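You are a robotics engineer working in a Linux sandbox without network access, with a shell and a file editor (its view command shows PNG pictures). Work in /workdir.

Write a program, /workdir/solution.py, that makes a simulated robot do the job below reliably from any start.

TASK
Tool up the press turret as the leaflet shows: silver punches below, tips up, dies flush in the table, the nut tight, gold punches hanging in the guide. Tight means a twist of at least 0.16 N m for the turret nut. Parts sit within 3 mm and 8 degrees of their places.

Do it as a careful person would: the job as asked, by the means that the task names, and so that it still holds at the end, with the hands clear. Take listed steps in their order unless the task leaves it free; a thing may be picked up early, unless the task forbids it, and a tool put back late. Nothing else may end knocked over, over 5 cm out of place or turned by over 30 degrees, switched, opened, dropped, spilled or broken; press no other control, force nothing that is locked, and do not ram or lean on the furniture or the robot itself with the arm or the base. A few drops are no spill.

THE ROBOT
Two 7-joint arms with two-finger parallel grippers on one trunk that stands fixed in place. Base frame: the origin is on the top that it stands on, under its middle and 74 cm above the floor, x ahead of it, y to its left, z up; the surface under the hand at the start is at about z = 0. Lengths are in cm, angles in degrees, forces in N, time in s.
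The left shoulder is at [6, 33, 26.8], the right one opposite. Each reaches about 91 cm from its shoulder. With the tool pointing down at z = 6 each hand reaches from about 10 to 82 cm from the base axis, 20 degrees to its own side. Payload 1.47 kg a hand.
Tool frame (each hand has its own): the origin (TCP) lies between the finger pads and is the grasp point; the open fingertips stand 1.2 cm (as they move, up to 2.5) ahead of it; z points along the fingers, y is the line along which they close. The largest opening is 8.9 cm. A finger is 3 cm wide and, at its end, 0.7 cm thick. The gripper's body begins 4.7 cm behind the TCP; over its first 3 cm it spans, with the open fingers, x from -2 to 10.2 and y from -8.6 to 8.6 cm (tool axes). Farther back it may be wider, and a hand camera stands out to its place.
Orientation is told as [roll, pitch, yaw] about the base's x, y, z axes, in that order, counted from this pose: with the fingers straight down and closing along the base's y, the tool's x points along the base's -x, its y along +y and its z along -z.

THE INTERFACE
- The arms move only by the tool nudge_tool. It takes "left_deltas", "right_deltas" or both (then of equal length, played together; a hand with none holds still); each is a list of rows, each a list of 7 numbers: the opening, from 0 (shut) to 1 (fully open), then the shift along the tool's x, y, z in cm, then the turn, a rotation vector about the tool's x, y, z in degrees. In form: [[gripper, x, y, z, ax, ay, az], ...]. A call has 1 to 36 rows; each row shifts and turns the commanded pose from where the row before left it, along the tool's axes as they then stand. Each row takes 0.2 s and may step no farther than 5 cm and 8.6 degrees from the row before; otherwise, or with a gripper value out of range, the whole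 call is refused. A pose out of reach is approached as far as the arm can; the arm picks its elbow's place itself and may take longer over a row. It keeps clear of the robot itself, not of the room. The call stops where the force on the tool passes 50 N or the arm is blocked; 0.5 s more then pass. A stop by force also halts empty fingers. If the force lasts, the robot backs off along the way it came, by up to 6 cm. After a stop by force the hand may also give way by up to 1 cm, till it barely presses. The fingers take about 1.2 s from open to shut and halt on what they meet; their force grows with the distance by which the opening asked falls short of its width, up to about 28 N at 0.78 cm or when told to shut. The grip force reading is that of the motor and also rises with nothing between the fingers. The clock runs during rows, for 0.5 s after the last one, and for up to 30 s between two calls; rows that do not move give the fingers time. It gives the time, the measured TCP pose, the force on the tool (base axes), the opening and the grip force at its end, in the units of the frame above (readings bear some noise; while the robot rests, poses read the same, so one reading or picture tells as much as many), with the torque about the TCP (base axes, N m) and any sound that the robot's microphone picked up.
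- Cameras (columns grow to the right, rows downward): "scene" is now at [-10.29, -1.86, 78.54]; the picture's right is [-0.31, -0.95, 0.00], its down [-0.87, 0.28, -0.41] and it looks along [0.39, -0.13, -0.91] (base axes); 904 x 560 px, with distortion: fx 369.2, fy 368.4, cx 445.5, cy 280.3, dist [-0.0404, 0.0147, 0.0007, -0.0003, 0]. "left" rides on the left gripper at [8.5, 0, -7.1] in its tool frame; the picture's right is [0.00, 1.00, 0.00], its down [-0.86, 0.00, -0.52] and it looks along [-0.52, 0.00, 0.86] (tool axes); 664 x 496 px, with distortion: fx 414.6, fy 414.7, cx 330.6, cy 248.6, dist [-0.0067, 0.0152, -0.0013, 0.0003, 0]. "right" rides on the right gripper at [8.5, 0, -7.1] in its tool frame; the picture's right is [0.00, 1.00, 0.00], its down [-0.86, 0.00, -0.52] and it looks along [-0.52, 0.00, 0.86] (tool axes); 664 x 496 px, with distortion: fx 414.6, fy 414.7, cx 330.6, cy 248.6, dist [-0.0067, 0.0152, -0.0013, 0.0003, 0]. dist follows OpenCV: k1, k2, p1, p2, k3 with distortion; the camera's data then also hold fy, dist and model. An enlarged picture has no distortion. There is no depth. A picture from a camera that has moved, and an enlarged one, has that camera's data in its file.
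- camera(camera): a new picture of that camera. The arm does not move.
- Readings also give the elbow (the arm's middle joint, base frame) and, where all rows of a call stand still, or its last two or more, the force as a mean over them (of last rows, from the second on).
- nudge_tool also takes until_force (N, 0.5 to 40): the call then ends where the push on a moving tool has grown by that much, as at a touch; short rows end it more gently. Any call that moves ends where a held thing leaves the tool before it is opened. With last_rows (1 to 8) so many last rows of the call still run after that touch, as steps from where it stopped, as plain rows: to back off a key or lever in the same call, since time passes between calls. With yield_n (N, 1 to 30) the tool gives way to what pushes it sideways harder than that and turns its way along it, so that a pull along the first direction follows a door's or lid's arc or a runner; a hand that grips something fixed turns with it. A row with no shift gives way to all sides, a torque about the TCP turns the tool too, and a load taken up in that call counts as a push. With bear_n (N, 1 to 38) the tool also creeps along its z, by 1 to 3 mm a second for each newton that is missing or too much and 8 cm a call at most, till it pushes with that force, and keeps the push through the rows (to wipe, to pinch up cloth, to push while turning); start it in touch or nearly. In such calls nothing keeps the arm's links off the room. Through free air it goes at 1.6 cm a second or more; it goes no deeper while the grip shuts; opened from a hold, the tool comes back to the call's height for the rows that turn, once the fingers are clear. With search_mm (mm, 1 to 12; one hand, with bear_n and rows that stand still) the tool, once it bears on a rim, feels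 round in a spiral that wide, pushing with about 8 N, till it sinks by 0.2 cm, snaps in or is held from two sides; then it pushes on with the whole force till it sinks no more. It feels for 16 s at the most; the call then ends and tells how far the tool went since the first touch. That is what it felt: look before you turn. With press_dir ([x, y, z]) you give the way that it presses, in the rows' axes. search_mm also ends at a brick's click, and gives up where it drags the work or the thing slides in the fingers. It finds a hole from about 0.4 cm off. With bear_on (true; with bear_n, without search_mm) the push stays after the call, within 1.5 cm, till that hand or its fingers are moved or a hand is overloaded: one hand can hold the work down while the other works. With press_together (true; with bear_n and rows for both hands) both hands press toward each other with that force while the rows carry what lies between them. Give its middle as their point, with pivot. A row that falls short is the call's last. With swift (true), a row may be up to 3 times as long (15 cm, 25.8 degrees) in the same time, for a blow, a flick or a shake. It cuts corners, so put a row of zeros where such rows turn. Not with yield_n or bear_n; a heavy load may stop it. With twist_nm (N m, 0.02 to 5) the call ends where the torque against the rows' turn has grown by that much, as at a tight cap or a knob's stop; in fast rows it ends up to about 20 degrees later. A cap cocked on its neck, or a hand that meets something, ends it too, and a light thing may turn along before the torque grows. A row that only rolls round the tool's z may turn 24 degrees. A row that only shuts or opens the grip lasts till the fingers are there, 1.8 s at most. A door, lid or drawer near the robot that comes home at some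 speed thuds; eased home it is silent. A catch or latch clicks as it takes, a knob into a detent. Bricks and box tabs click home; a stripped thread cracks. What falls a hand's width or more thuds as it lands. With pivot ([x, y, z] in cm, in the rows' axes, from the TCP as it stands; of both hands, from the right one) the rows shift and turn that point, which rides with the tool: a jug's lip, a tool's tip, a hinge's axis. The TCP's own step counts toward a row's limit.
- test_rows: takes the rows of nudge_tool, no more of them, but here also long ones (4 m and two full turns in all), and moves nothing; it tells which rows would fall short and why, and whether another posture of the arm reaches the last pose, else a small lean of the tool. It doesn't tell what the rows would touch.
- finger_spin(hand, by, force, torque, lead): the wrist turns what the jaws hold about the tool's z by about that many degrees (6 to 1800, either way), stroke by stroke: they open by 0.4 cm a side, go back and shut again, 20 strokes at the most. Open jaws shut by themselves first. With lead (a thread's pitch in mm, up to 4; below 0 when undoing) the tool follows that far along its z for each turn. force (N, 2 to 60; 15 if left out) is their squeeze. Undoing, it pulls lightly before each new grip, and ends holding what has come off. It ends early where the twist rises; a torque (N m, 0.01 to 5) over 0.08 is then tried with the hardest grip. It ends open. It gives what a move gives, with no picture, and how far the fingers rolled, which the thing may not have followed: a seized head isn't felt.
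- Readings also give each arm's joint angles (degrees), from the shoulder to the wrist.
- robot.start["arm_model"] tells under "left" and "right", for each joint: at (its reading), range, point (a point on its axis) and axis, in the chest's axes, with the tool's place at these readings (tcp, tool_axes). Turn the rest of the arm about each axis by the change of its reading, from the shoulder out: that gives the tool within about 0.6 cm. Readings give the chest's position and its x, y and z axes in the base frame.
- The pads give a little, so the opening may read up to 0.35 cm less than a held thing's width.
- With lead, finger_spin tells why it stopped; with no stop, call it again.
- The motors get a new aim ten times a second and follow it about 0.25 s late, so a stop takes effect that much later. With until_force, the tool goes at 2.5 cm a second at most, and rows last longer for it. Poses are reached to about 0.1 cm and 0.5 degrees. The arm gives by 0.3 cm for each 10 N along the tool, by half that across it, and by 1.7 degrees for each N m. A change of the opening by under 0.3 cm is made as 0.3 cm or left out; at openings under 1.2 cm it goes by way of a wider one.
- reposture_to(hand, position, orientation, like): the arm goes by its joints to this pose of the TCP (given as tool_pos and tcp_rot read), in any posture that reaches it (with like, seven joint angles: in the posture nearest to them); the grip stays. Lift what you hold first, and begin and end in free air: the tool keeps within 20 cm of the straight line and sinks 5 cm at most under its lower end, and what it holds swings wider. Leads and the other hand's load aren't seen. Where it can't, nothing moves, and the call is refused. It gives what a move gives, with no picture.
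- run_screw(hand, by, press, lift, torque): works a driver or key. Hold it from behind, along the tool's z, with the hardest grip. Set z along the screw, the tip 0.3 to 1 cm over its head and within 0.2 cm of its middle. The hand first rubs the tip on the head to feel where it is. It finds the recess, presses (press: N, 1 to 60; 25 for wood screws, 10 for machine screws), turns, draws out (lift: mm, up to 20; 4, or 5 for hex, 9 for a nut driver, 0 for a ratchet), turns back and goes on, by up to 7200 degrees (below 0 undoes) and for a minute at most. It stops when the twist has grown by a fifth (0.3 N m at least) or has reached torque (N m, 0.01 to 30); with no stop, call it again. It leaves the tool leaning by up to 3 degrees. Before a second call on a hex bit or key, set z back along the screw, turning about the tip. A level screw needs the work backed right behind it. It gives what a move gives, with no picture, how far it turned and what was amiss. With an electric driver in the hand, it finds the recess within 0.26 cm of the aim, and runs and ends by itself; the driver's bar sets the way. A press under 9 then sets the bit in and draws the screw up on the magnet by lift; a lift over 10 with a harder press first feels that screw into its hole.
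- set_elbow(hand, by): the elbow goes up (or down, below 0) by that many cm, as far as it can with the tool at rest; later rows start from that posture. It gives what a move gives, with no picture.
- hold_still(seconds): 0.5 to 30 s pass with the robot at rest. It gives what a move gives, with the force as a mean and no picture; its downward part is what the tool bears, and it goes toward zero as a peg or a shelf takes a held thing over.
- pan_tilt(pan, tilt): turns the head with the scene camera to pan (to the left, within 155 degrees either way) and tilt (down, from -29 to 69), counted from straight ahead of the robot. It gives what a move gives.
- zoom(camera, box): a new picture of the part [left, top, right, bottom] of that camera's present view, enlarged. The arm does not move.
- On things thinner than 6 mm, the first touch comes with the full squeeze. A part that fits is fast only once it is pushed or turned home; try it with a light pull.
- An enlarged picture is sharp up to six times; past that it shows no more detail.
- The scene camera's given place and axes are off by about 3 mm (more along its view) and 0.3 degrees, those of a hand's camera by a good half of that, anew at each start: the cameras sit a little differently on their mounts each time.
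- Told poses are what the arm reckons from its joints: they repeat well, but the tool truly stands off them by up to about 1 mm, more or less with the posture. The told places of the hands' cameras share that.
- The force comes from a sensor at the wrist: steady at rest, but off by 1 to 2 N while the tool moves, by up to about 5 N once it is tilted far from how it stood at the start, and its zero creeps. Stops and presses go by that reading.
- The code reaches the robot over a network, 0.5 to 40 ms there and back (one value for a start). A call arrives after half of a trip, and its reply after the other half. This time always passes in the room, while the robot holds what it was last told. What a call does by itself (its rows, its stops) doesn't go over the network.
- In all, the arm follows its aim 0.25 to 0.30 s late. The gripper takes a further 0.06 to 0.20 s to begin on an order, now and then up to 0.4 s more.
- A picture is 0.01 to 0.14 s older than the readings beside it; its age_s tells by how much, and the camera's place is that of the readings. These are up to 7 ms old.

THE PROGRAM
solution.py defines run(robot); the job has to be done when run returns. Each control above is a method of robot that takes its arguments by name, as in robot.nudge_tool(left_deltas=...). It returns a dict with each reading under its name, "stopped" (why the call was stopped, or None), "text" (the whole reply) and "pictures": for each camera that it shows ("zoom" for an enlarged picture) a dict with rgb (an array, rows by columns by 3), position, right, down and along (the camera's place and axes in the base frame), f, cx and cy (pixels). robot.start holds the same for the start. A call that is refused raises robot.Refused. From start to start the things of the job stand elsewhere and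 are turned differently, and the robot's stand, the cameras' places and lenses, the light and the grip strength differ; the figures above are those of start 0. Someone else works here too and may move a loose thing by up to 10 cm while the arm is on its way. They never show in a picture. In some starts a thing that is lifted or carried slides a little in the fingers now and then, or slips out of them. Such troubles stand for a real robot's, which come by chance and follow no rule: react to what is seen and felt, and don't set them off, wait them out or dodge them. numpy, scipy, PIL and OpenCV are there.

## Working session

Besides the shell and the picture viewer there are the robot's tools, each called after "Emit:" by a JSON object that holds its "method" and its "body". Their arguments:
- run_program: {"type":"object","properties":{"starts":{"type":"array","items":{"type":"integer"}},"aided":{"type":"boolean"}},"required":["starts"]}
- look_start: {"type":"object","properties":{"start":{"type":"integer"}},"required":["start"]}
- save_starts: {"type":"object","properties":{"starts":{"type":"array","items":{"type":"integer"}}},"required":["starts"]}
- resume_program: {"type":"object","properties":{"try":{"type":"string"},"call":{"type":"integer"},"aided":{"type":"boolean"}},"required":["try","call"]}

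Start 0 reads:
clock: 0.0
left_tool_pos: [31.92, -2.86, 38.08]
left_tcp_rot: [0.0, 0.0, 0.0]
left_contact_force: [0.0, 0.0, 0.0]
left_ft_torque: [0.0, 0.0, 0.0]
left_width: 8.87
left_finger_force: 0.2
left_joint angles: [41.6, -6.3, 11.7, 98.6, 1.3, 87.5, -126.9]
left_elbow: [6.68, 30.9, 56.52]
right_tool_pos: [35.07, -53.61, 37.1]
right_tcp_rot: [0.0, 0.0, 0.0]
right_contact_force: [0.0, 0.0, 0.0]
right_ft_torque: [0.0, 0.0, 0.0]
right_width: 8.87
right_finger_force: 0.1
right_joint angles: [-54.8, -23.9, 14.9, 115.8, 6.0, 87.4, 138.6]
right_elbow: [2.89, -26.29, 55.59]
chest position: [-0.01, 0.0, 26.8]
chest axes: [[1.0, -0.0002, 0.0], [0.0002, 1.0, 0.0], [0.0, 0.0, 1.0]]
head pan, tilt: [-18.0, 65.6]
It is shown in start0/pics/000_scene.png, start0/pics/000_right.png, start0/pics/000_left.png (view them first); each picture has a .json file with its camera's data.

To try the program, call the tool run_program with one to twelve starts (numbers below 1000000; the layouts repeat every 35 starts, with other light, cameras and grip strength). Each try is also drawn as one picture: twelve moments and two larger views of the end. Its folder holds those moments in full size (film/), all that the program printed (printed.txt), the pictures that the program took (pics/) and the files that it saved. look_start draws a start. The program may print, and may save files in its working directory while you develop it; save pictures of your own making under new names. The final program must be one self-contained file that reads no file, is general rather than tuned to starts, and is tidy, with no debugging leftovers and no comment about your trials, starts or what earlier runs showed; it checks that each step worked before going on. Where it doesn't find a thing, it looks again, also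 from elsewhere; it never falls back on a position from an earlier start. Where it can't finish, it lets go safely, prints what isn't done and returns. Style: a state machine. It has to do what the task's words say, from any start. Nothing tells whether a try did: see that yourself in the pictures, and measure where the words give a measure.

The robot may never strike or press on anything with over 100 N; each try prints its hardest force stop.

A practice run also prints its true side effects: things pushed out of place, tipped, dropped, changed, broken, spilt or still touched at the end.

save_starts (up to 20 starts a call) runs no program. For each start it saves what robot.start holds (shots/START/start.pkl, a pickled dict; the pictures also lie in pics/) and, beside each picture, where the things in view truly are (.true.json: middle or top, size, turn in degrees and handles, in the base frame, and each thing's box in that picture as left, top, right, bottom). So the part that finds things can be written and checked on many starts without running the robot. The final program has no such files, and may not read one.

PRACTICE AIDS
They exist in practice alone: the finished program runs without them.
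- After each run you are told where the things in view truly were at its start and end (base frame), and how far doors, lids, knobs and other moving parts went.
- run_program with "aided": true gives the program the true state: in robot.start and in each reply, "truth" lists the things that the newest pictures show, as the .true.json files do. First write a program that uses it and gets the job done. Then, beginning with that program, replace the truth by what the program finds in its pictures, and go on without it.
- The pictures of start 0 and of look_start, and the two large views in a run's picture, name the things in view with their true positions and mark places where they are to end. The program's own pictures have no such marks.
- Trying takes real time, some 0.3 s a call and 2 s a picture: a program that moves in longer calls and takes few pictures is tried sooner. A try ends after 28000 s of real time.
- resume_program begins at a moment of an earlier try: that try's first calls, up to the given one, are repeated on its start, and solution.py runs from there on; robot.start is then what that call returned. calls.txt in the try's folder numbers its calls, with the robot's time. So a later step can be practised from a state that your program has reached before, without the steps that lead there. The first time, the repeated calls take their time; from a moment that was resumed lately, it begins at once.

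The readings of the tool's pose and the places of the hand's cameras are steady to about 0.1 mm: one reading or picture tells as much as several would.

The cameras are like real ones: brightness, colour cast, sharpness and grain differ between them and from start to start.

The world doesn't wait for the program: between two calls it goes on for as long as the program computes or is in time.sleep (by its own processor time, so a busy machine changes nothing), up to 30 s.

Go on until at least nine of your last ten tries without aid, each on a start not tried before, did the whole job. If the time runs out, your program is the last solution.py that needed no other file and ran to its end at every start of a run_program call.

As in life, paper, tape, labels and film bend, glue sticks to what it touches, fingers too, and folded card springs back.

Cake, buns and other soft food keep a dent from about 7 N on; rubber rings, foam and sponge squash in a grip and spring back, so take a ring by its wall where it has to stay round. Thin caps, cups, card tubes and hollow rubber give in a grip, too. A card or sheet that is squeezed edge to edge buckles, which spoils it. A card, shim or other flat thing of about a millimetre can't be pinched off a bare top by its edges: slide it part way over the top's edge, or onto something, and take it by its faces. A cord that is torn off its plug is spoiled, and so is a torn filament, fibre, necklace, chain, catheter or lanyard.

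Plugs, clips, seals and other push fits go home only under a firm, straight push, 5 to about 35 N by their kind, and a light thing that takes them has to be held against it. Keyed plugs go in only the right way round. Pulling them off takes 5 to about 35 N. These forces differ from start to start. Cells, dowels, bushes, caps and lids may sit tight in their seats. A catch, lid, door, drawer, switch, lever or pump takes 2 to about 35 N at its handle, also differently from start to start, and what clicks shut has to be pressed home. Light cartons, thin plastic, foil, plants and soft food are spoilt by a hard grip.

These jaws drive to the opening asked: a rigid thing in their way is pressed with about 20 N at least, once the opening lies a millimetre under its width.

```bash
cd /workdir; ls -laR . | head -50; cat start0/pics/*.json; nproc; free -g; python3 -V; pip list 2>/dev/null | head -80
```

```text
.:
total 16
drwxr-xr-x  4 agent agent 4096 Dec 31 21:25 .
drwxr-xr-x 22 root  root  4096 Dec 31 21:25 ..
drwxr-xr-x  2 agent agent 4096 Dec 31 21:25 pics
drwxr-xr-x  3 agent agent 4096 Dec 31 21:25 start0

./pics:
total 8
drwxr-xr-x 2 agent agent 4096 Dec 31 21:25 .
drwxr-xr-x 4 agent agent 4096 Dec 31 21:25 ..

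./start0:
total 12
drwxr-xr-x 3 agent agent 4096 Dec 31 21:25 .
drwxr-xr-x 4 agent agent 4096 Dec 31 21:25 ..
drwxr-xr-x 2 agent agent 4096 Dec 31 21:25 pics

./start0/pics:
total 1600
drwxr-xr-x 2 agent agent   4096 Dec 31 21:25 .
drwxr-xr-x 3 agent agent   4096 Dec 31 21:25 ..
-rw-r--r-- 1 agent agent    271 Jan  1  1970 000_left.json
-rw-r--r-- 1 agent agent 486265 Jan  1  1970 000_left.png
-rw-r--r-- 1 agent agent    271 Jan  1  1970 000_right.json
-rw-r--r-- 1 agent agent 484582 Jan  1  1970 000_right.png
-rw-r--r-- 1 agent agent    276 Jan  1  1970 000_scene.json
-rw-r--r-- 1 agent agent 640299 Jan  1  1970 000_scene.png
{"position": [23.41, -2.83, 45.13], "right": [0.0019, 1.0, -0.0019], "down": [0.8566, -0.0007, 0.516], "along": [0.516, -0.0026, -0.8566], "f": 414.6, "cx": 330.6, "cy": 248.6, "fy": 414.7, "dist": [-0.0067, 0.0152, -0.0013, 0.0003, 0], "model": "radial", "age_s": 0.043}{"position": [26.48, -53.64, 44.09], "right": [0.0017, 1.0, -0.0004], "down": [0.8572, -0.0013, 0.515], "along": [0.515, -0.0012, -0.8572], "f": 414.6, "cx": 330.6, "cy": 248.6, "fy": 414.7, "dist": [-0.0067, 0.0152, -0.0013, 0.0003, 0], "model": "radial", "age_s": 0.03}{"position": [-10.29, -1.86, 78.54], "right": [-0.3098, -0.9508, 0.0], "down": [-0.8657, 0.2821, -0.4134], "along": [0.3931, -0.1281, -0.9105], "f": 369.2, "cx": 445.5, "cy": 280.3, "fy": 368.4, "dist": [-0.0404, 0.0147, 0.0007, -0.0003, 0], "model": "radial", "age_s": 0.033}2
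               total        used        free      shared  buff/cache   available
Mem:               3           0           3           0           0           3
Swap:              0           0           0
Python 3.13.15
```

View /workdir/start0/pics/000_scene.png

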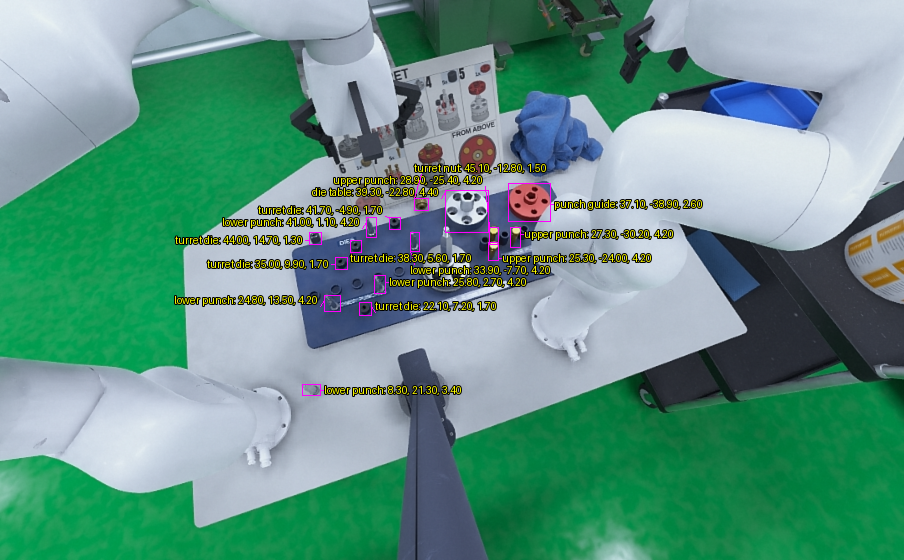

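View /workdir/start0/pics/000_right.png

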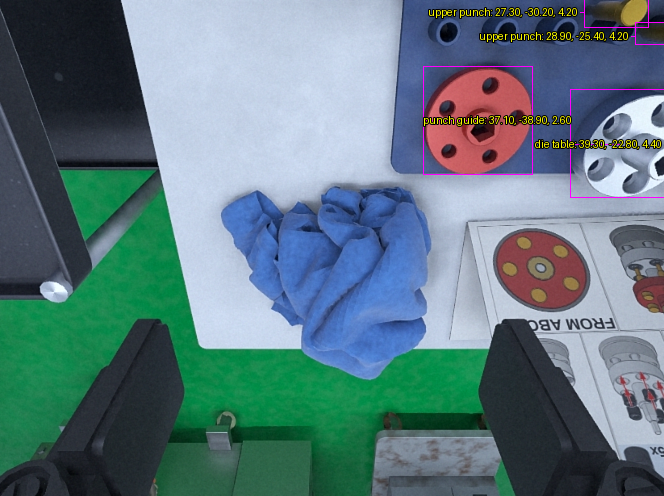

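View /workdir/start0/pics/000_left.png

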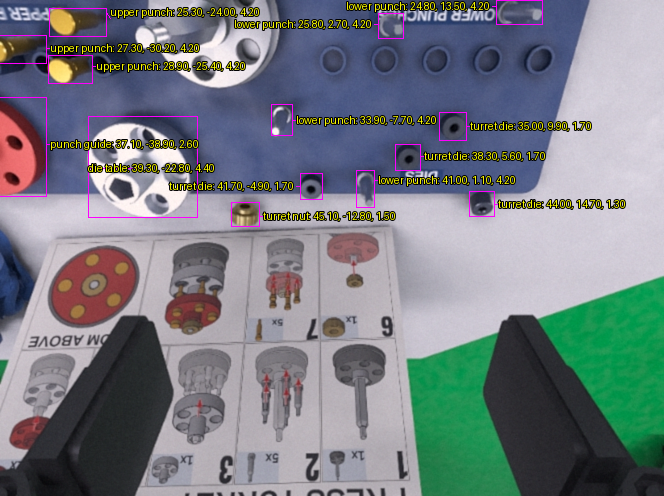

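Emit:
{"method": "save_starts", "body": {"starts": [0,1,2,3,4,5,6,7,8,9,10,11,12,13,14,15,16,17,18,19]}}

```text
shots/0: start.pkl, pics/000_scene.true.json, pics/000_right.true.json, pics/000_left.true.json
shots/1: start.pkl, pics/000_scene.true.json, pics/000_right.true.json, pics/000_left.true.json
shots/2: start.pkl, pics/000_scene.true.json, pics/000_right.true.json, pics/000_left.true.json
shots/3: start.pkl, pics/000_scene.true.json, pics/000_right.true.json, pics/000_left.true.json
shots/4: start.pkl, pics/000_scene.true.json, pics/000_right.true.json, pics/000_left.true.json
shots/5: start.pkl, pics/000_scene.true.json, pics/000_right.true.json, pics/000_left.true.json
shots/6: start.pkl, pics/000_scene.true.json, pics/000_right.true.json, pics/000_left.true.json
shots/7: start.pkl, pics/000_scene.true.json, pics/000_right.true.json, pics/000_left.true.json
shots/8: start.pkl, pics/000_scene.true.json, pics/000_right.true.json, pics/000_left.true.json
shots/9: start.pkl, pics/000_scene.true.json, pics/000_right.true.json, pics/000_left.true.json
shots/10: start.pkl, pics/000_scene.true.json, pics/000_right.true.json, pics/000_left.true.json
shots/11: start.pkl, pics/000_scene.true.json, pics/000_right.true.json, pics/000_left.true.json
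shots/12: start.pkl, pics/000_scene.true.json, pics/000_right.true.json, pics/000_left.true.json
shots/13: start.pkl, pics/000_scene.true.json, pics/000_right.true.json, pics/000_left.true.json
shots/14: start.pkl, pics/000_scene.true.json, pics/000_right.true.json, pics/000_left.true.json
shots/15: start.pkl, pics/000_scene.true.json, pics/000_right.true.json, pics/000_left.true.json
shots/16: start.pkl, pics/000_scene.true.json, pics/000_right.true.json, pics/000_left.true.json
shots/17: start.pkl, pics/000_scene.true.json, pics/000_right.true.json, pics/000_left.true.json
shots/18: start.pkl, pics/000_scene.true.json, pics/000_right.true.json, pics/000_left.true.json
shots/19: start.pkl, pics/000_scene.true.json, pics/000_right.true.json, pics/000_left.true.json
```

```bash
cd /workdir; ls -R . | head -60; python3 -c "import cv2,scipy,numpy,PIL;print(cv2.__version__,scipy.__version__,numpy.__version__,PIL.__version__)"; python3 -c "import matplotlib; print(matplotlib.__version__)"; df -h .
```

```text
.:
pics
shots
start0

./pics:

./shots:
0
1
10
11
12
13
14
15
16
17
18
19
2
3
4
5
6
7
8
9

./shots/0:
pics
start.pkl

./shots/0/pics:
000_left.json
000_left.png
000_left.true.json
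000_right.json
000_right.png
000_right.true.json
000_scene.json
000_scene.png
000_scene.true.json

./shots/1:
pics
start.pkl

./shots/1/pics:
000_left.json
000_left.png
000_left.true.json
000_right.json
000_right.png
000_right.true.json
000_scene.json
000_scene.png
000_scene.true.json

./shots/10:
4.12.0 1.16.1 2.3.5 12.3.0
Filesystem      Size  Used Avail Use% Mounted on
/dev/vda        252G  1.5G   80G   2% /Traceback (most recent call last):
  File "<string>", line 1, in <module>
    import matplotlib; print(matplotlib.__version__)
    ^^^^^^^^^^^^^^^^^
ModuleNotFoundError: No module named 'matplotlib'
```

Emit:
{"method": "save_starts", "body": {"starts": [20,21,22,23,24,25,26,27,28,29,30,31,32,33,34]}}

```text
shots/20: start.pkl, pics/000_scene.true.json, pics/000_right.true.json, pics/000_left.true.json
shots/21: start.pkl, pics/000_scene.true.json, pics/000_right.true.json, pics/000_left.true.json
shots/22: start.pkl, pics/000_scene.true.json, pics/000_right.true.json, pics/000_left.true.json
shots/23: start.pkl, pics/000_scene.true.json, pics/000_right.true.json, pics/000_left.true.json
shots/24: start.pkl, pics/000_scene.true.json, pics/000_right.true.json, pics/000_left.true.json
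shots/25: start.pkl, pics/000_scene.true.json, pics/000_right.true.json, pics/000_left.true.json
shots/26: start.pkl, pics/000_scene.true.json, pics/000_right.true.json, pics/000_left.true.json
shots/27: start.pkl, pics/000_scene.true.json, pics/000_right.true.json, pics/000_left.true.json
shots/28: start.pkl, pics/000_scene.true.json, pics/000_right.true.json, pics/000_left.true.json
shots/29: start.pkl, pics/000_scene.true.json, pics/000_right.true.json, pics/000_left.true.json
shots/30: start.pkl, pics/000_scene.true.json, pics/000_right.true.json, pics/000_left.true.json
shots/31: start.pkl, pics/000_scene.true.json, pics/000_right.true.json, pics/000_left.true.json
shots/32: start.pkl, pics/000_scene.true.json, pics/000_right.true.json, pics/000_left.true.json
shots/33: start.pkl, pics/000_scene.true.json, pics/000_right.true.json, pics/000_left.true.json
shots/34: start.pkl, pics/000_scene.true.json, pics/000_right.true.json, pics/000_left.true.json
```

```bash
cd /workdir; cat shots/0/pics/000_scene.true.json; echo; python3 -c "
import pickle,pprint
s=pickle.load(open('shots/0/start.pkl','rb'))
for k,v in s.items():
    if k=='pictures':
        for c,p in v.items(): print(c,{a:(b if a!='rgb' else b.shape) for a,b in p.items()})
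    else: print(k,':',v)
"
```

```text
{"time_s": 0.0, "things": [{"name": "die table", "centre": [39.3, -22.8, 4.4], "size": [10.4, 10.4, 7.2], "yaw": 17.0, "tilt": 0, "foot_top_z": [0.8, 8.0], "box": [445, 190, 488, 232]}, {"name": "punch guide", "centre": [37.1, -38.9, 2.6], "size": [10.4, 10.4, 3.6], "yaw": 101.0, "tilt": 0, "foot_top_z": [0.8, 4.4], "box": [508, 183, 550, 221]}, {"name": "lower punch", "centre": [33.9, -7.7, 4.2], "size": [1.9, 1.9, 6.8], "yaw": -122.0, "tilt": 0, "foot_top_z": [0.8, 7.6], "box": [410, 232, 419, 251]}, {"name": "turret die", "centre": [22.1, 7.2, 1.7], "size": [2.4, 2.4, 1.8], "yaw": -91.0, "tilt": 0, "foot_top_z": [0.8, 2.6], "box": [359, 302, 371, 315]}, {"name": "lower punch", "centre": [25.8, 2.7, 4.2], "size": [1.9, 1.9, 6.8], "yaw": 146.0, "tilt": 0, "foot_top_z": [0.8, 7.6], "box": [374, 275, 385, 293]}, {"name": "turret die", "centre": [41.7, -4.9, 1.7], "size": [2.4, 2.4, 1.8], "yaw": -114.0, "tilt": 0, "foot_top_z": [0.8, 2.6], "box": [389, 217, 400, 229]}, {"name": "upper punch", "centre": [27.3, -30.2, 4.2], "size": [1.9, 1.9, 6.8], "yaw": -99.0, "tilt": 0, "foot_top_z": [0.8, 7.6], "box": [510, 227, 520, 247]}, {"name": "lower punch", "centre": [41.0, 1.1, 4.2], "size": [1.9, 1.9, 6.8], "yaw": 87.0, "tilt": 0, "foot_top_z": [0.8, 7.6], "box": [366, 217, 376, 237]}, {"name": "turret die", "centre": [38.3, 5.6, 1.7], "size": [2.4, 2.4, 1.8], "yaw": -100.0, "tilt": 0, "foot_top_z": [0.8, 2.6], "box": [350, 240, 361, 252]}, {"name": "upper punch", "centre": [25.3, -24.0, 4.2], "size": [1.9, 1.9, 6.8], "yaw": 151.0, "tilt": 0, "foot_top_z": [0.8, 7.6], "box": [488, 242, 498, 260]}, {"name": "lower punch", "centre": [24.8, 13.5, 4.2], "size": [1.9, 1.9, 6.8], "yaw": 149.0, "tilt": 0, "foot_top_z": [0.8, 7.6], "box": [324, 295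, 340, 311]}, {"name": "turret die", "centre": [35.0, 9.9, 1.7], "size": [2.4, 2.4, 1.8], "yaw": 101.0, "tilt": 0, "foot_top_z": [0.8, 2.6], "box": [335, 257, 347, 269]}, {"name": "upper punch", "centre": [28.9, -25.4, 4.2], "size": [1.9, 1.9, 6.8], "yaw": 79.0, "tilt": 0, "foot_top_z": [0.8, 7.6], "box": [489, 227, 498, 244]}, {"name": "lower punch", "centre": [8.3, 21.3, 3.4], "size": [1.9, 1.9, 6.8], "yaw": -80.0, "tilt": 0, "foot_top_z": [0.0, 6.8], "box": [302, 384, 320, 395]}, {"name": "turret die", "centre": [44.0, 14.7, 1.3], "size": [2.4, 2.4, 1.8], "yaw": -81.0, "tilt": 25, "foot_top_z": [-0.1, 2.7], "box": [309, 232, 321, 244]}, {"name": "turret nut", "centre": [45.1, -12.8, 1.5], "size": [3.2, 3.2, 1.8], "yaw": -98.0, "tilt": 90, "foot_top_z": [-0.6, 3.6], "box": [414, 198, 428, 210]}]}
stopped : None
text : clock: 0.0
left_tool_pos: [31.92, -2.86, 38.08]
left_tcp_rot: [0.0, 0.0, 0.0]
left_contact_force: [0.0, 0.0, 0.0]
left_ft_torque: [0.0, 0.0, 0.0]
left_width: 8.87
left_finger_force: 0.2
left_joint angles: [41.6, -6.3, 11.7, 98.6, 1.3, 87.5, -126.9]
left_elbow: [6.68, 30.9, 56.52]
right_tool_pos: [35.07, -53.61, 37.1]
right_tcp_rot: [0.0, 0.0, 0.0]
right_contact_force: [0.0, 0.0, 0.0]
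right_ft_torque: [0.0, 0.0, 0.0]
right_width: 8.87
right_finger_force: 0.1
right_joint angles: [-54.8, -23.9, 14.9, 115.8, 6.0, 87.4, 138.6]
right_elbow: [2.89, -26.29, 55.59]
chest position: [-0.01, 0.0, 26.8]
chest axes: [[1.0, -0.0002, 0.0], [0.0002, 1.0, 0.0], [0.0, 0.0, 1.0]]
head pan, tilt: [-18.0, 65.6]
clock : 0.0
left_tool_pos : [31.92, -2.86, 38.08]
left_tcp_rot : [0.0, 0.0, 0.0]
left_contact_force : [0.0, 0.0, 0.0]
left_ft_torque : [0.0, 0.0, 0.0]
left_width : 8.87
left_finger_force : 0.2
left_joint angles : [41.6, -6.3, 11.7, 98.6, 1.3, 87.5, -126.9]
left_elbow : [6.68, 30.9, 56.52]
right_tool_pos : [35.07, -53.61, 37.1]
right_tcp_rot : [0.0, 0.0, 0.0]
right_contact_force : [0.0, 0.0, 0.0]
right_ft_torque : [0.0, 0.0, 0.0]
right_width : 8.87
right_finger_force : 0.1
right_joint angles : [-54.8, -23.9, 14.9, 115.8, 6.0, 87.4, 138.6]
right_elbow : [2.89, -26.29, 55.59]
chest position : [-0.01, 0.0, 26.8]
chest axes : [[1.0, -0.0002, 0.0], [0.0002, 1.0, 0.0], [0.0, 0.0, 1.0]]
head pan, tilt : [-18.0, 65.6]
scene {'position': array([-10.29,  -1.86,  78.54]), 'right': array([-0.3098, -0.9508,  0.    ]), 'down': array([-0.8657,  0.2821, -0.4134]), 'along': array([ 0.3931, -0.1281, -0.9105]), 'f': 369.2, 'cx': 445.5, 'cy': 280.3, 'fy': 368.4, 'dist': array([-0.0404,  0.0147,  0.0007, -0.0003,  0.    ]), 'model': 'radial', 'age_s': 0.033, 'rgb': (560, 904, 3)}
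right {'position': array([ 26.48, -53.64,  44.09]), 'right': array([ 1.7e-03,  1.0e+00, -4.0e-04]), 'down': array([ 0.8572, -0.0013,  0.515 ]), 'along': array([ 0.515 , -0.0012, -0.8572]), 'f': 414.6, 'cx': 330.6, 'cy': 248.6, 'fy': 414.7, 'dist': array([-0.0067,  0.0152, -0.0013,  0.0003,  0.    ]), 'model': 'radial', 'age_s': 0.03, 'rgb': (496, 664, 3)}
left {'position': array([23.41, -2.83, 45.13]), 'right': array([ 0.0019,  1.    , -0.0019]), 'down': array([ 8.566e-01, -7.000e-04,  5.160e-01]), 'along': array([ 0.516 , -0.0026, -0.8566]), 'f': 414.6, 'cx': 330.6, 'cy': 248.6, 'fy': 414.7, 'dist': array([-0.0067,  0.0152, -0.0013,  0.0003,  0.    ]), 'model': 'radial', 'age_s': 0.043, 'rgb': (496, 664, 3)}
arm_model : {'left': {'at': [41.56, -6.3, 11.67, 98.64, 1.27, 87.47, -126.91], 'range': [[-175.0, 175.0], [-116.0, 118.0], [-175.0, 175.0], [-3.0, 181.0], [-175.0, 175.0], [-95.0, 178.0], [-175.0, 175.0]], 'point': [[6.0, 33.0, 0.0], [6.0, 33.0, 0.0], [3.59, 35.13, 29.13], [6.71, 30.95, 29.69], [27.32, 3.21, 35.96], [27.32, 3.21, 35.96], [31.89, -2.87, 26.27]], 'axis': [[0.0, 0.0, -1.0], [0.6634, 0.7483, 0.0], [0.0822, -0.0728, -0.994], [0.8001, 0.5995, 0.0222], [-0.5998, 0.799, 0.043], [0.7997, 0.6004, 0.0001], [-0.0008, 0.0009, 1.0]], 'slides': [False, False, False, False, False, False, False], 'tcp': [31.9, -2.88, 11.29], 'tool_axes': [[-1.0, 0.0003, -0.0008], [0.0003, 1.0, -0.0009], [0.0008, -0.0009, -1.0]]}, 'right': {'at': [-54.84, -23.9, 14.9, 115.84, 5.98, 87.37, 138.57], 'range': [[-175.0, 175.0], [-116.0, 118.0], [-175.0, 175.0], [-3.0, 181.0], [-175.0, 175.0], [-95.0, 178.0], [-175.0, 175.0]], 'point': [[6.0, -33.0, 0.0], [6.0, -33.0, 0.0], [-0.84, -23.29, 26.79], [2.94, -26.31, 28.85], [29.39, -48.58, 34.97], [29.39, -48.58, 34.97], [35.08, -53.61, 25.27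]], 'axis': [[0.0, 0.0, 1.0], [0.8176, 0.5759, 0.0], [-0.2333, 0.3313, 0.9142], [0.6547, 0.7487, -0.1042], [0.7488, -0.6612, -0.0461], [0.6619, 0.7496, -0.0001], [-0.0002, 0.0001, -1.0]], 'slides': [False, False, False, False, False, False, False], 'tcp': [35.08, -53.61, 10.29], 'tool_axes': [[-1.0, 0.0002, 0.0002], [0.0002, 1.0, 0.0001], [-0.0002, 0.0001, -1.0]]}}
```

```bash
cd /workdir; cat > lst.py <<'E'
import json,pickle,sys
for s in map(int,sys.argv[1:]):
    T={}
    for c in ('scene','left','right'):
        for t in json.load(open(f'shots/{s}/pics/000_{c}.true.json'))['things']:
            T[(t['name'],tuple(t['centre']))]=t
    st=pickle.load(open(f'shots/{s}/start.pkl','rb'))
    print('==',s,st['left_tool_pos'],st['right_tool_pos'],st['head pan, tilt'],st['chest position'])
    for k in sorted(T):
        t=T[k]; print('  ',t['name'],t['centre'],t['size'],t['yaw'],t['tilt'],t['foot_top_z'],{a:b for a,b in t.items() if a not in('name','centre','size','yaw','tilt','foot_top_z','box')} or '')
E
python3 lst.py 0 1 2 3 4 5 6 7
```

```text
== 0 [31.92, -2.86, 38.08] [35.07, -53.61, 37.1] [-18.0, 65.6] [-0.01, 0.0, 26.8]
   die table [39.3, -22.8, 4.4] [10.4, 10.4, 7.2] 17.0 0 [0.8, 8.0] 
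   lower punch [8.3, 21.3, 3.4] [1.9, 1.9, 6.8] -80.0 0 [0.0, 6.8] 
   lower punch [24.8, 13.5, 4.2] [1.9, 1.9, 6.8] 149.0 0 [0.8, 7.6] 
   lower punch [25.8, 2.7, 4.2] [1.9, 1.9, 6.8] 146.0 0 [0.8, 7.6] 
   lower punch [33.9, -7.7, 4.2] [1.9, 1.9, 6.8] -122.0 0 [0.8, 7.6] 
   lower punch [41.0, 1.1, 4.2] [1.9, 1.9, 6.8] 87.0 0 [0.8, 7.6] 
   punch guide [37.1, -38.9, 2.6] [10.4, 10.4, 3.6] 101.0 0 [0.8, 4.4] 
   turret die [22.1, 7.2, 1.7] [2.4, 2.4, 1.8] -91.0 0 [0.8, 2.6] 
   turret die [35.0, 9.9, 1.7] [2.4, 2.4, 1.8] 101.0 0 [0.8, 2.6] 
   turret die [38.3, 5.6, 1.7] [2.4, 2.4, 1.8] -100.0 0 [0.8, 2.6] 
   turret die [41.7, -4.9, 1.7] [2.4, 2.4, 1.8] -114.0 0 [0.8, 2.6] 
   turret die [44.0, 14.7, 1.3] [2.4, 2.4, 1.8] -81.0 25 [-0.1, 2.7] 
   turret nut [45.1, -12.8, 1.5] [3.2, 3.2, 1.8] -98.0 90 [-0.6, 3.6] 
   upper punch [25.3, -24.0, 4.2] [1.9, 1.9, 6.8] 151.0 0 [0.8, 7.6] 
   upper punch [27.3, -30.2, 4.2] [1.9, 1.9, 6.8] -99.0 0 [0.8, 7.6] 
   upper punch [28.9, -25.4, 4.2] [1.9, 1.9, 6.8] 79.0 0 [0.8, 7.6] 
== 1 [46.14, -3.01, 32.83] [40.47, -49.7, 29.89] [-19.9, 62.8] [-0.01, 0.01, 26.8]
   die table [37.4, -26.5, 4.4] [10.4, 10.4, 7.2] -90.0 0 [0.8, 8.0] 
   lower punch [20.9, 18.5, 4.2] [1.9, 1.9, 6.8] 63.0 0 [0.8, 7.6] 
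   lower punch [31.4, 5.3, 4.2] [1.9, 1.9, 6.8] 77.0 0 [0.8, 7.6] 
   lower punch [33.7, -1.6, 4.2] [1.9, 1.9, 6.8] -142.0 0 [0.8, 7.6] 
   lower punch [34.4, -9.1, 4.2] [1.9, 1.9, 6.8] 5.0 0 [0.8, 7.6] 
   lower punch [36.9, 12.8, 4.2] [1.9, 1.9, 6.8] -108.0 0 [0.8, 7.6] 
   punch guide [37.4, -40.2, 2.6] [10.4, 10.4, 3.6] -90.0 0 [0.8, 4.4] 
   turret die [19.0, 12.2, 1.7] [2.4, 2.4, 1.8] -175.0 0 [0.8, 2.6] 
   turret die [25.5, 6.0, 1.7] [2.4, 2.4, 1.8] -38.0 0 [0.8, 2.6] 
   turret die [41.7, -3.7, 1.7] [2.4, 2.4, 1.8] -11.0 0 [0.8, 2.6] 
   turret die [43.8, -13.7, 1.4] [2.4, 2.4, 1.8] -59.0 29 [-0.2, 3.0] 
   turret die [43.9, -8.4, 1.4] [2.4, 2.4, 1.8] -25.0 28 [-0.2, 2.9] 
   upper punch [19.2, -36.3, 4.2] [1.9, 1.9, 6.8] 101.0 0 [0.8, 7.6] 
   upper punch [20.9, -25.1, 4.2] [1.9, 1.9, 6.8] 171.0 0 [0.8, 7.6] 
   upper punch [25.2, -24.7, 4.2] [1.9, 1.9, 6.8] 155.0 0 [0.8, 7.6] 
   upper punch [34.0, -17.0, 4.2] [1.9, 1.9, 6.8] 89.0 0 [0.8, 7.6] 
== 2 [31.76, -4.26, 38.03] [39.53, -45.85, 29.03] [-9.6, 59.6] [-0.01, -0.01, 26.8]
   die table [40.5, -23.0, 4.4] [10.4, 10.4, 7.2] 63.0 0 [0.8, 8.0] 
   lower punch [21.8, -3.6, 4.2] [1.9, 1.9, 6.8] -25.0 0 [0.8, 7.6] 
   lower punch [23.7, 15.9, 4.2] [1.9, 1.9, 6.8] 9.0 0 [0.8, 7.6] 
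   lower punch [32.7, -0.6, 4.2] [1.9, 1.9, 6.8] -57.0 0 [0.8, 7.6] 
   lower punch [41.9, 16.5, 4.2] [1.9, 1.9, 6.8] -88.0 0 [0.8, 7.6] 
   lower punch [43.9, 20.7, 3.4] [1.9, 1.9, 6.8] -52.0 0 [0.0, 6.8] 
   punch guide [37.2, -43.3, 2.6] [10.4, 10.4, 3.6] -86.0 0 [0.8, 4.4] 
   turret die [22.6, 11.9, 1.7] [2.4, 2.4, 1.8] 90.0 0 [0.8, 2.6] 
   turret die [22.9, 5.6, 1.7] [2.4, 2.4, 1.8] -48.0 0 [0.8, 2.6] 
   turret die [34.5, 19.4, 1.7] [2.4, 2.4, 1.8] -123.0 0 [0.8, 2.6] 
   turret die [37.6, 3.2, 1.7] [2.4, 2.4, 1.8] -47.0 0 [0.8, 2.6] 
   turret die [40.4, -8.4, 1.7] [2.4, 2.4, 1.8] 166.0 0 [0.8, 2.6] 
   turret nut [44.2, 0.5, 1.3] [3.2, 3.2, 1.8] 125.0 24 [-0.5, 3.0] 
   upper punch [21.5, -28.5, 4.2] [1.9, 1.9, 6.8] 68.0 0 [0.8, 7.6] 
   upper punch [23.2, -33.6, 4.2] [1.9, 1.9, 6.8] 41.0 0 [0.8, 7.6] 
   upper punch [25.1, -22.1, 4.2] [1.9, 1.9, 6.8] 135.0 0 [0.8, 7.6] 
== 3 [31.85, -3.41, 38.03] [38.64, -36.83, 30.41] [-20.1, 60.7] [-0.0, -0.01, 26.81]
   die table [37.4, -26.5, 4.4] [10.4, 10.4, 7.2] -90.0 0 [0.8, 8.0] 
   lower punch [25.5, -3.2, 4.2] [1.9, 1.9, 6.8] 151.0 0 [0.8, 7.6] 
   lower punch [26.1, 8.4, 4.2] [1.9, 1.9, 6.8] 66.0 0 [0.8, 7.6] 
   lower punch [32.5, 7.4, 4.2] [1.9, 1.9, 6.8] 140.0 0 [0.8, 7.6] 
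   lower punch [32.9, 19.4, 4.2] [1.9, 1.9, 6.8] -47.0 0 [0.8, 7.6] 
   punch guide [37.4, -40.2, 2.6] [10.4, 10.4, 3.6] -90.0 0 [0.8, 4.4] 
   turret die [24.8, 13.6, 1.7] [2.4, 2.4, 1.8] 133.0 0 [0.8, 2.6] 
   turret die [35.5, 13.3, 1.7] [2.4, 2.4, 1.8] 18.0 0 [0.8, 2.6] 
   turret die [36.8, 2.0, 1.7] [2.4, 2.4, 1.8] -10.0 0 [0.8, 2.6] 
   turret die [41.7, -8.0, 1.7] [2.4, 2.4, 1.8] 174.0 0 [0.8, 2.6] 
   turret die [43.8, -1.0, 1.4] [2.4, 2.4, 1.8] 173.0 31 [-0.1, 2.8] 
   upper punch [19.5, -27.7, 4.2] [1.9, 1.9, 6.8] -2.0 0 [0.8, 7.6] 
   upper punch [21.1, -5.0, 4.2] [1.9, 1.9, 6.8] 176.0 0 [0.8, 7.6] 
   upper punch [23.9, -30.1, 4.2] [1.9, 1.9, 6.8] -78.0 0 [0.8, 7.6] 
   upper punch [31.1, -0.7, 4.2] [1.9, 1.9, 6.8] 174.0 0 [0.8, 7.6] 
   upper punch [38.3, -47.8, 3.4] [1.9, 1.9, 6.8] -83.0 0 [0.0, 6.8] 
== 4 [38.96, -3.57, 32.83] [40.7, -46.51, 35.22] [-20.3, 62.1] [-0.0, 0.01, 26.82]
   die table [39.1, -23.3, 4.4] [10.4, 10.4, 7.2] -80.0 0 [0.8, 8.0] 
   lower punch [22.3, 18.7, 4.2] [1.9, 1.9, 6.8] -43.0 0 [0.8, 7.6] 
   lower punch [23.4, 10.0, 4.2] [1.9, 1.9, 6.8] -19.0 0 [0.8, 7.6] 
   lower punch [25.1, -0.5, 4.2] [1.9, 1.9, 6.8] 50.0 0 [0.8, 7.6] 
   lower punch [32.2, -2.7, 4.2] [1.9, 1.9, 6.8] -169.0 0 [0.8, 7.6] 
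   lower punch [47.5, 17.5, 0.8] [1.9, 1.9, 6.8] -88.0 94 [-0.8, 2.3] 
   punch guide [37.4, -40.2, 2.6] [10.4, 10.4, 3.6] -90.0 0 [0.8, 4.4] 
   turret die [20.1, 3.7, 1.7] [2.4, 2.4, 1.8] 111.0 0 [0.8, 2.6] 
   turret die [36.5, 18.2, 1.7] [2.4, 2.4, 1.8] -121.0 0 [0.8, 2.6] 
   turret die [39.4, 11.8, 1.7] [2.4, 2.4, 1.8] 93.0 0 [0.8, 2.6] 
   turret die [42.2, -6.6, 1.7] [2.4, 2.4, 1.8] 29.0 0 [0.8, 2.6] 
   turret die [42.4, 7.0, 1.7] [2.4, 2.4, 1.8] -115.0 0 [0.8, 2.6] 
   turret nut [36.5, -9.9, 1.7] [3.2, 3.2, 1.8] 52.0 0 [0.8, 2.6] 
   upper punch [19.7, -31.2, 4.2] [1.9, 1.9, 6.8] 170.0 0 [0.8, 7.6] 
   upper punch [20.2, -26.7, 4.2] [1.9, 1.9, 6.8] -45.0 0 [0.8, 7.6] 
   upper punch [20.4, -22.1, 4.2] [1.9, 1.9, 6.8] 163.0 0 [0.8, 7.6] 
== 5 [31.73, 4.57, 38.09] [35.69, -29.39, 34.85] [-13.8, 60.4] [-0.0, 0.0, 26.79]
   die table [37.4, -26.5, 4.4] [10.4, 10.4, 7.2] -90.0 0 [0.8, 8.0] 
   lower punch [19.8, -26.0, 4.2] [1.9, 1.9, 6.8] 62.0 0 [0.8, 7.6] 
   lower punch [23.4, 13.2, 4.2] [1.9, 1.9, 6.8] -22.0 0 [0.8, 7.6] 
   lower punch [23.6, 20.2, 4.2] [1.9, 1.9, 6.8] 15.0 0 [0.8, 7.6] 
   lower punch [34.7, -9.2, 4.2] [1.9, 1.9, 6.8] 0.0 0 [0.8, 7.6] 
   lower punch [35.4, 14.9, 4.2] [1.9, 1.9, 6.8] -27.0 0 [0.8, 7.6] 
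   punch guide [37.4, -40.2, 2.6] [10.4, 10.4, 3.6] -90.0 0 [0.8, 4.4] 
   turret die [39.0, -18.5, 1.7] [2.4, 2.4, 1.8] 170.0 0 [0.8, 2.6] 
   turret die [42.5, 11.0, 1.7] [2.4, 2.4, 1.8] -146.0 0 [0.8, 2.6] 
   turret die [43.9, -1.0, 1.3] [2.4, 2.4, 1.8] -6.0 26 [0.0, 2.7] 
   turret die [43.9, 19.9, 1.3] [2.4, 2.4, 1.8] -55.0 26 [-0.2, 2.9] 
   turret die [45.2, -10.5, 1.2] [2.4, 2.4, 1.8] 90.0 90 [-0.5, 2.8] 
   upper punch [25.1, 0.6, 4.2] [1.9, 1.9, 6.8] -124.0 0 [0.8, 7.6] 
   upper punch [25.9, -35.5, 4.2] [1.9, 1.9, 6.8] -114.0 0 [0.8, 7.6] 
   upper punch [34.1, -15.6, 4.2] [1.9, 1.9, 6.8] 13.0 0 [0.8, 7.6] 
   upper punch [34.5, -2.8, 4.2] [1.9, 1.9, 6.8] 4.0 0 [0.8, 7.6] 
== 6 [38.3, -7.83, 34.77] [38.47, -51.28, 28.14] [-6.4, 61.9] [0.01, -0.0, 26.79]
   die table [37.4, -26.5, 4.4] [10.4, 10.4, 7.2] -90.0 0 [0.8, 8.0] 
   lower punch [20.5, 9.9, 4.2] [1.9, 1.9, 6.8] -11.0 0 [0.8, 7.6] 
   lower punch [22.4, -3.3, 4.2] [1.9, 1.9, 6.8] -98.0 0 [0.8, 7.6] 
   lower punch [23.8, 20.6, 4.2] [1.9, 1.9, 6.8] 8.0 0 [0.8, 7.6] 
   lower punch [24.4, 1.7, 4.2] [1.9, 1.9, 6.8] 151.0 0 [0.8, 7.6] 
   lower punch [42.6, -18.6, 4.2] [1.9, 1.9, 6.8] -83.0 0 [0.8, 7.6] 
   punch guide [37.1, -44.4, 2.6] [10.4, 10.4, 3.6] -93.0 0 [0.8, 4.4] 
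   turret die [33.3, 9.4, 1.7] [2.4, 2.4, 1.8] 110.0 0 [0.8, 2.6] 
   turret die [35.0, 19.3, 1.7] [2.4, 2.4, 1.8] 155.0 0 [0.8, 2.6] 
   turret die [37.3, 2.1, 1.7] [2.4, 2.4, 1.8] 127.0 0 [0.8, 2.6] 
   turret die [41.6, 10.2, 1.7] [2.4, 2.4, 1.8] -71.0 0 [0.8, 2.6] 
   turret die [41.8, -7.8, 1.7] [2.4, 2.4, 1.8] -77.0 0 [0.8, 2.6] 
   turret nut [38.2, -15.8, 1.7] [3.2, 3.2, 1.8] 71.0 0 [0.8, 2.6] 
   upper punch [21.8, -21.6, 4.2] [1.9, 1.9, 6.8] -31.0 0 [0.8, 7.6] 
   upper punch [23.6, -33.3, 4.2] [1.9, 1.9, 6.8] -125.0 0 [0.8, 7.6] 
   upper punch [34.8, -9.1, 4.2] [1.9, 1.9, 6.8] 176.0 0 [0.8, 7.6] 
== 7 [37.87, 10.03, 34.76] [41.77, -19.97, 30.66] [6.2, 61.0] [0.0, -0.01, 26.8]
   die table [38.8, -4.2, 4.4] [10.4, 10.4, 7.2] 163.0 0 [0.8, 8.0] 
   lower punch [19.2, 44.0, 3.4] [1.9, 1.9, 6.8] -35.0 0 [0.0, 6.8] 
   lower punch [22.9, -6.2, 4.2] [1.9, 1.9, 6.8] 67.0 0 [0.8, 7.6] 
   lower punch [32.4, 17.3, 4.2] [1.9, 1.9, 6.8] -168.0 0 [0.8, 7.6] 
   lower punch [33.0, 27.7, 4.2] [1.9, 1.9, 6.8] -156.0 0 [0.8, 7.6] 
   lower punch [39.7, 8.9, 4.2] [1.9, 1.9, 6.8] -103.0 0 [0.8, 7.6] 
   punch guide [37.5, -26.2, 2.6] [10.4, 10.4, 3.6] -15.0 0 [0.8, 4.4] 
   turret die [33.4, 23.6, 1.7] [2.4, 2.4, 1.8] -104.0 0 [0.8, 2.6] 
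   turret die [38.7, 16.9, 1.7] [2.4, 2.4, 1.8] 79.0 0 [0.8, 2.6] 
   turret die [40.5, 24.6, 1.7] [2.4, 2.4, 1.8] -95.0 0 [0.8, 2.6] 
   turret die [41.6, 33.5, 1.7] [2.4, 2.4, 1.8] 136.0 0 [0.8, 2.6] 
   turret die [43.9, 17.2, 1.3] [2.4, 2.4, 1.8] 101.0 27 [-0.1, 2.8] 
   upper punch [22.5, -12.0, 4.2] [1.9, 1.9, 6.8] -55.0 0 [0.8, 7.6] 
   upper punch [24.8, 17.5, 4.2] [1.9, 1.9, 6.8] 92.0 0 [0.8, 7.6] 
   upper punch [29.0, -15.6, 4.2] [1.9, 1.9, 6.8] 31.0 0 [0.8, 7.6] 
   upper punch [34.6, 11.0, 4.2] [1.9, 1.9, 6.8] 180.0 0 [0.8, 7.6] 
```

Emit:
{"method": "look_start", "body": {"start": 1}}

```text
clock: 0.0
left_tool_pos: [46.14, -3.01, 32.83]
left_tcp_rot: [0.0, 0.0, 0.0]
left_contact_force: [0.0, 0.0, 0.0]
left_ft_torque: [0.0, 0.0, 0.0]
left_width: 8.89
left_finger_force: 0.1
left_joint angles: [31.5, 12.5, 12.1, 85.3, -2.6, 82.5, -136.4]
left_elbow: [15.12, 26.1, 54.28]
right_tool_pos: [40.47, -49.7, 29.89]
right_tcp_rot: [0.0, 0.0, 0.0]
right_contact_force: [0.0, 0.0, 0.0]
right_ft_torque: [0.0, 0.0, 0.0]
right_width: 8.89
right_finger_force: 0.0
right_joint angles: [-68.6, -23.8, 35.7, 123.7, 14.0, 76.3, 141.4]
right_elbow: [6.02, -24.49, 55.28]
chest position: [-0.01, 0.01, 26.8]
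chest axes: [[1.0, 0.0, 0.0], [0.0, 1.0, 0.0], [0.0, 0.0, 1.0]]
head pan, tilt: [-19.9, 62.8]
pictures: runs/003_start1/pics/000_scene.png, runs/003_start1/pics/000_right.png, runs/003_start1/pics/000_left.png
```

View /workdir/runs/003_start1/pics/000_scene.png

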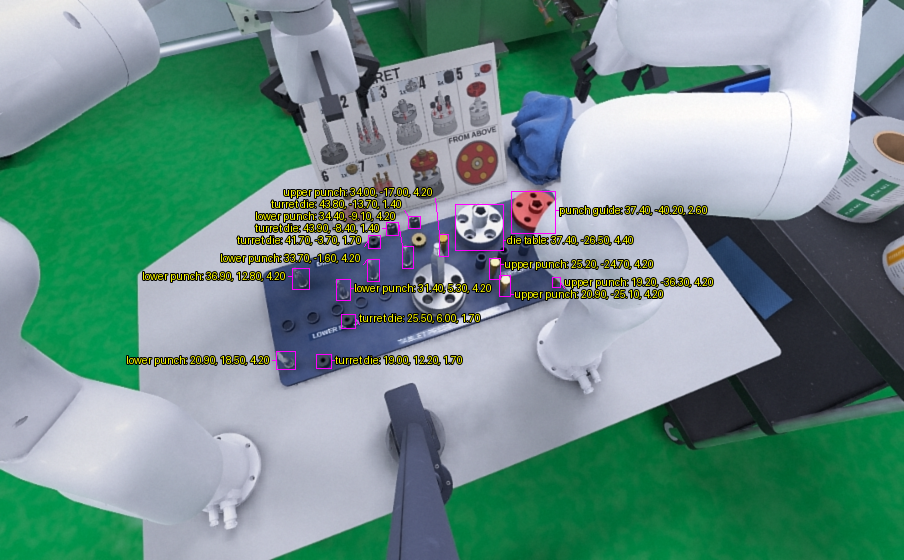

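```bash
cd /workdir; python3 lst.py $(seq 8 34) | grep -E "==|table|guide|nut| [1-9][0-9]* \[" 
```

```text
== 8 [50.42, 3.49, 27.62] [35.47, -29.71, 37.41] [-25.6, 59.0] [-0.0, -0.01, 26.8]
   die table [37.4, -26.5, 4.4] [10.4, 10.4, 7.2] -90.0 0 [0.8, 8.0] 
   punch guide [35.6, -41.8, 2.6] [10.4, 10.4, 3.6] 8.0 0 [0.8, 4.4] 
   turret die [43.3, 20.6, 1.4] [2.4, 2.4, 1.8] 23.0 32 [-0.1, 2.9] 
   turret die [44.0, 4.1, 1.3] [2.4, 2.4, 1.8] 78.0 25 [-0.1, 2.7] 
== 9 [46.27, -0.17, 36.09] [35.2, -37.32, 33.62] [-10.5, 62.3] [0.02, 0.02, 26.81]
   die table [37.4, -16.5, 4.4] [10.4, 10.4, 7.2] -90.0 0 [0.8, 8.0] 
   punch guide [37.4, -30.2, 2.6] [10.4, 10.4, 3.6] -90.0 0 [0.8, 4.4] 
   turret die [43.8, 4.6, 1.4] [2.4, 2.4, 1.8] 169.0 29 [-0.1, 2.8] 
   turret die [44.0, 28.8, 1.3] [2.4, 2.4, 1.8] -105.0 26 [-0.1, 2.8] 
== 10 [38.76, -5.58, 31.62] [34.92, -44.49, 36.18] [-21.6, 62.1] [0.01, 0.01, 26.8]
   die table [37.4, -26.5, 4.4] [10.4, 10.4, 7.2] -90.0 0 [0.8, 8.0] 
   punch guide [37.4, -40.2, 2.6] [10.4, 10.4, 3.6] -90.0 0 [0.8, 4.4] 
== 11 [39.07, -3.07, 28.16] [46.35, -42.78, 30.56] [-17.1, 61.4] [-0.01, -0.01, 26.79]
   die table [40.4, -17.4, 4.4] [10.4, 10.4, 7.2] 106.0 0 [0.8, 8.0] 
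   lower punch [27.0, 24.5, 0.8] [1.9, 1.9, 6.8] -173.0 94 [-0.8, 2.3] 
   punch guide [37.4, -40.2, 2.6] [10.4, 10.4, 3.6] -90.0 0 [0.8, 4.4] 
== 12 [39.11, -1.72, 36.62] [39.9, -37.99, 28.59] [-19.9, 61.7] [0.0, 0.01, 26.82]
   die table [39.7, -23.0, 4.4] [10.4, 10.4, 7.2] -32.0 0 [0.8, 8.0] 
   punch guide [37.4, -40.2, 2.6] [10.4, 10.4, 3.6] -90.0 0 [0.8, 4.4] 
   turret die [45.1, 5.3, 1.2] [2.4, 2.4, 1.8] -92.0 90 [-0.2, 2.6] 
   turret nut [42.4, -10.6, 1.7] [3.2, 3.2, 1.8] 126.0 0 [0.8, 2.6] Traceback (most recent call last):
  File "/workdir/lst.py", line 10, in <module>
    t=T[k]; print('  ',t['name'],t['centre'],t['size'],t['yaw'],t['tilt'],t['foot_top_z'],{a:b for a,b in t.items() if a not in('name','centre','size','yaw','tilt','foot_top_z','box')} or '')
                                             ~^^^^^^^^
KeyError: 'size'
```

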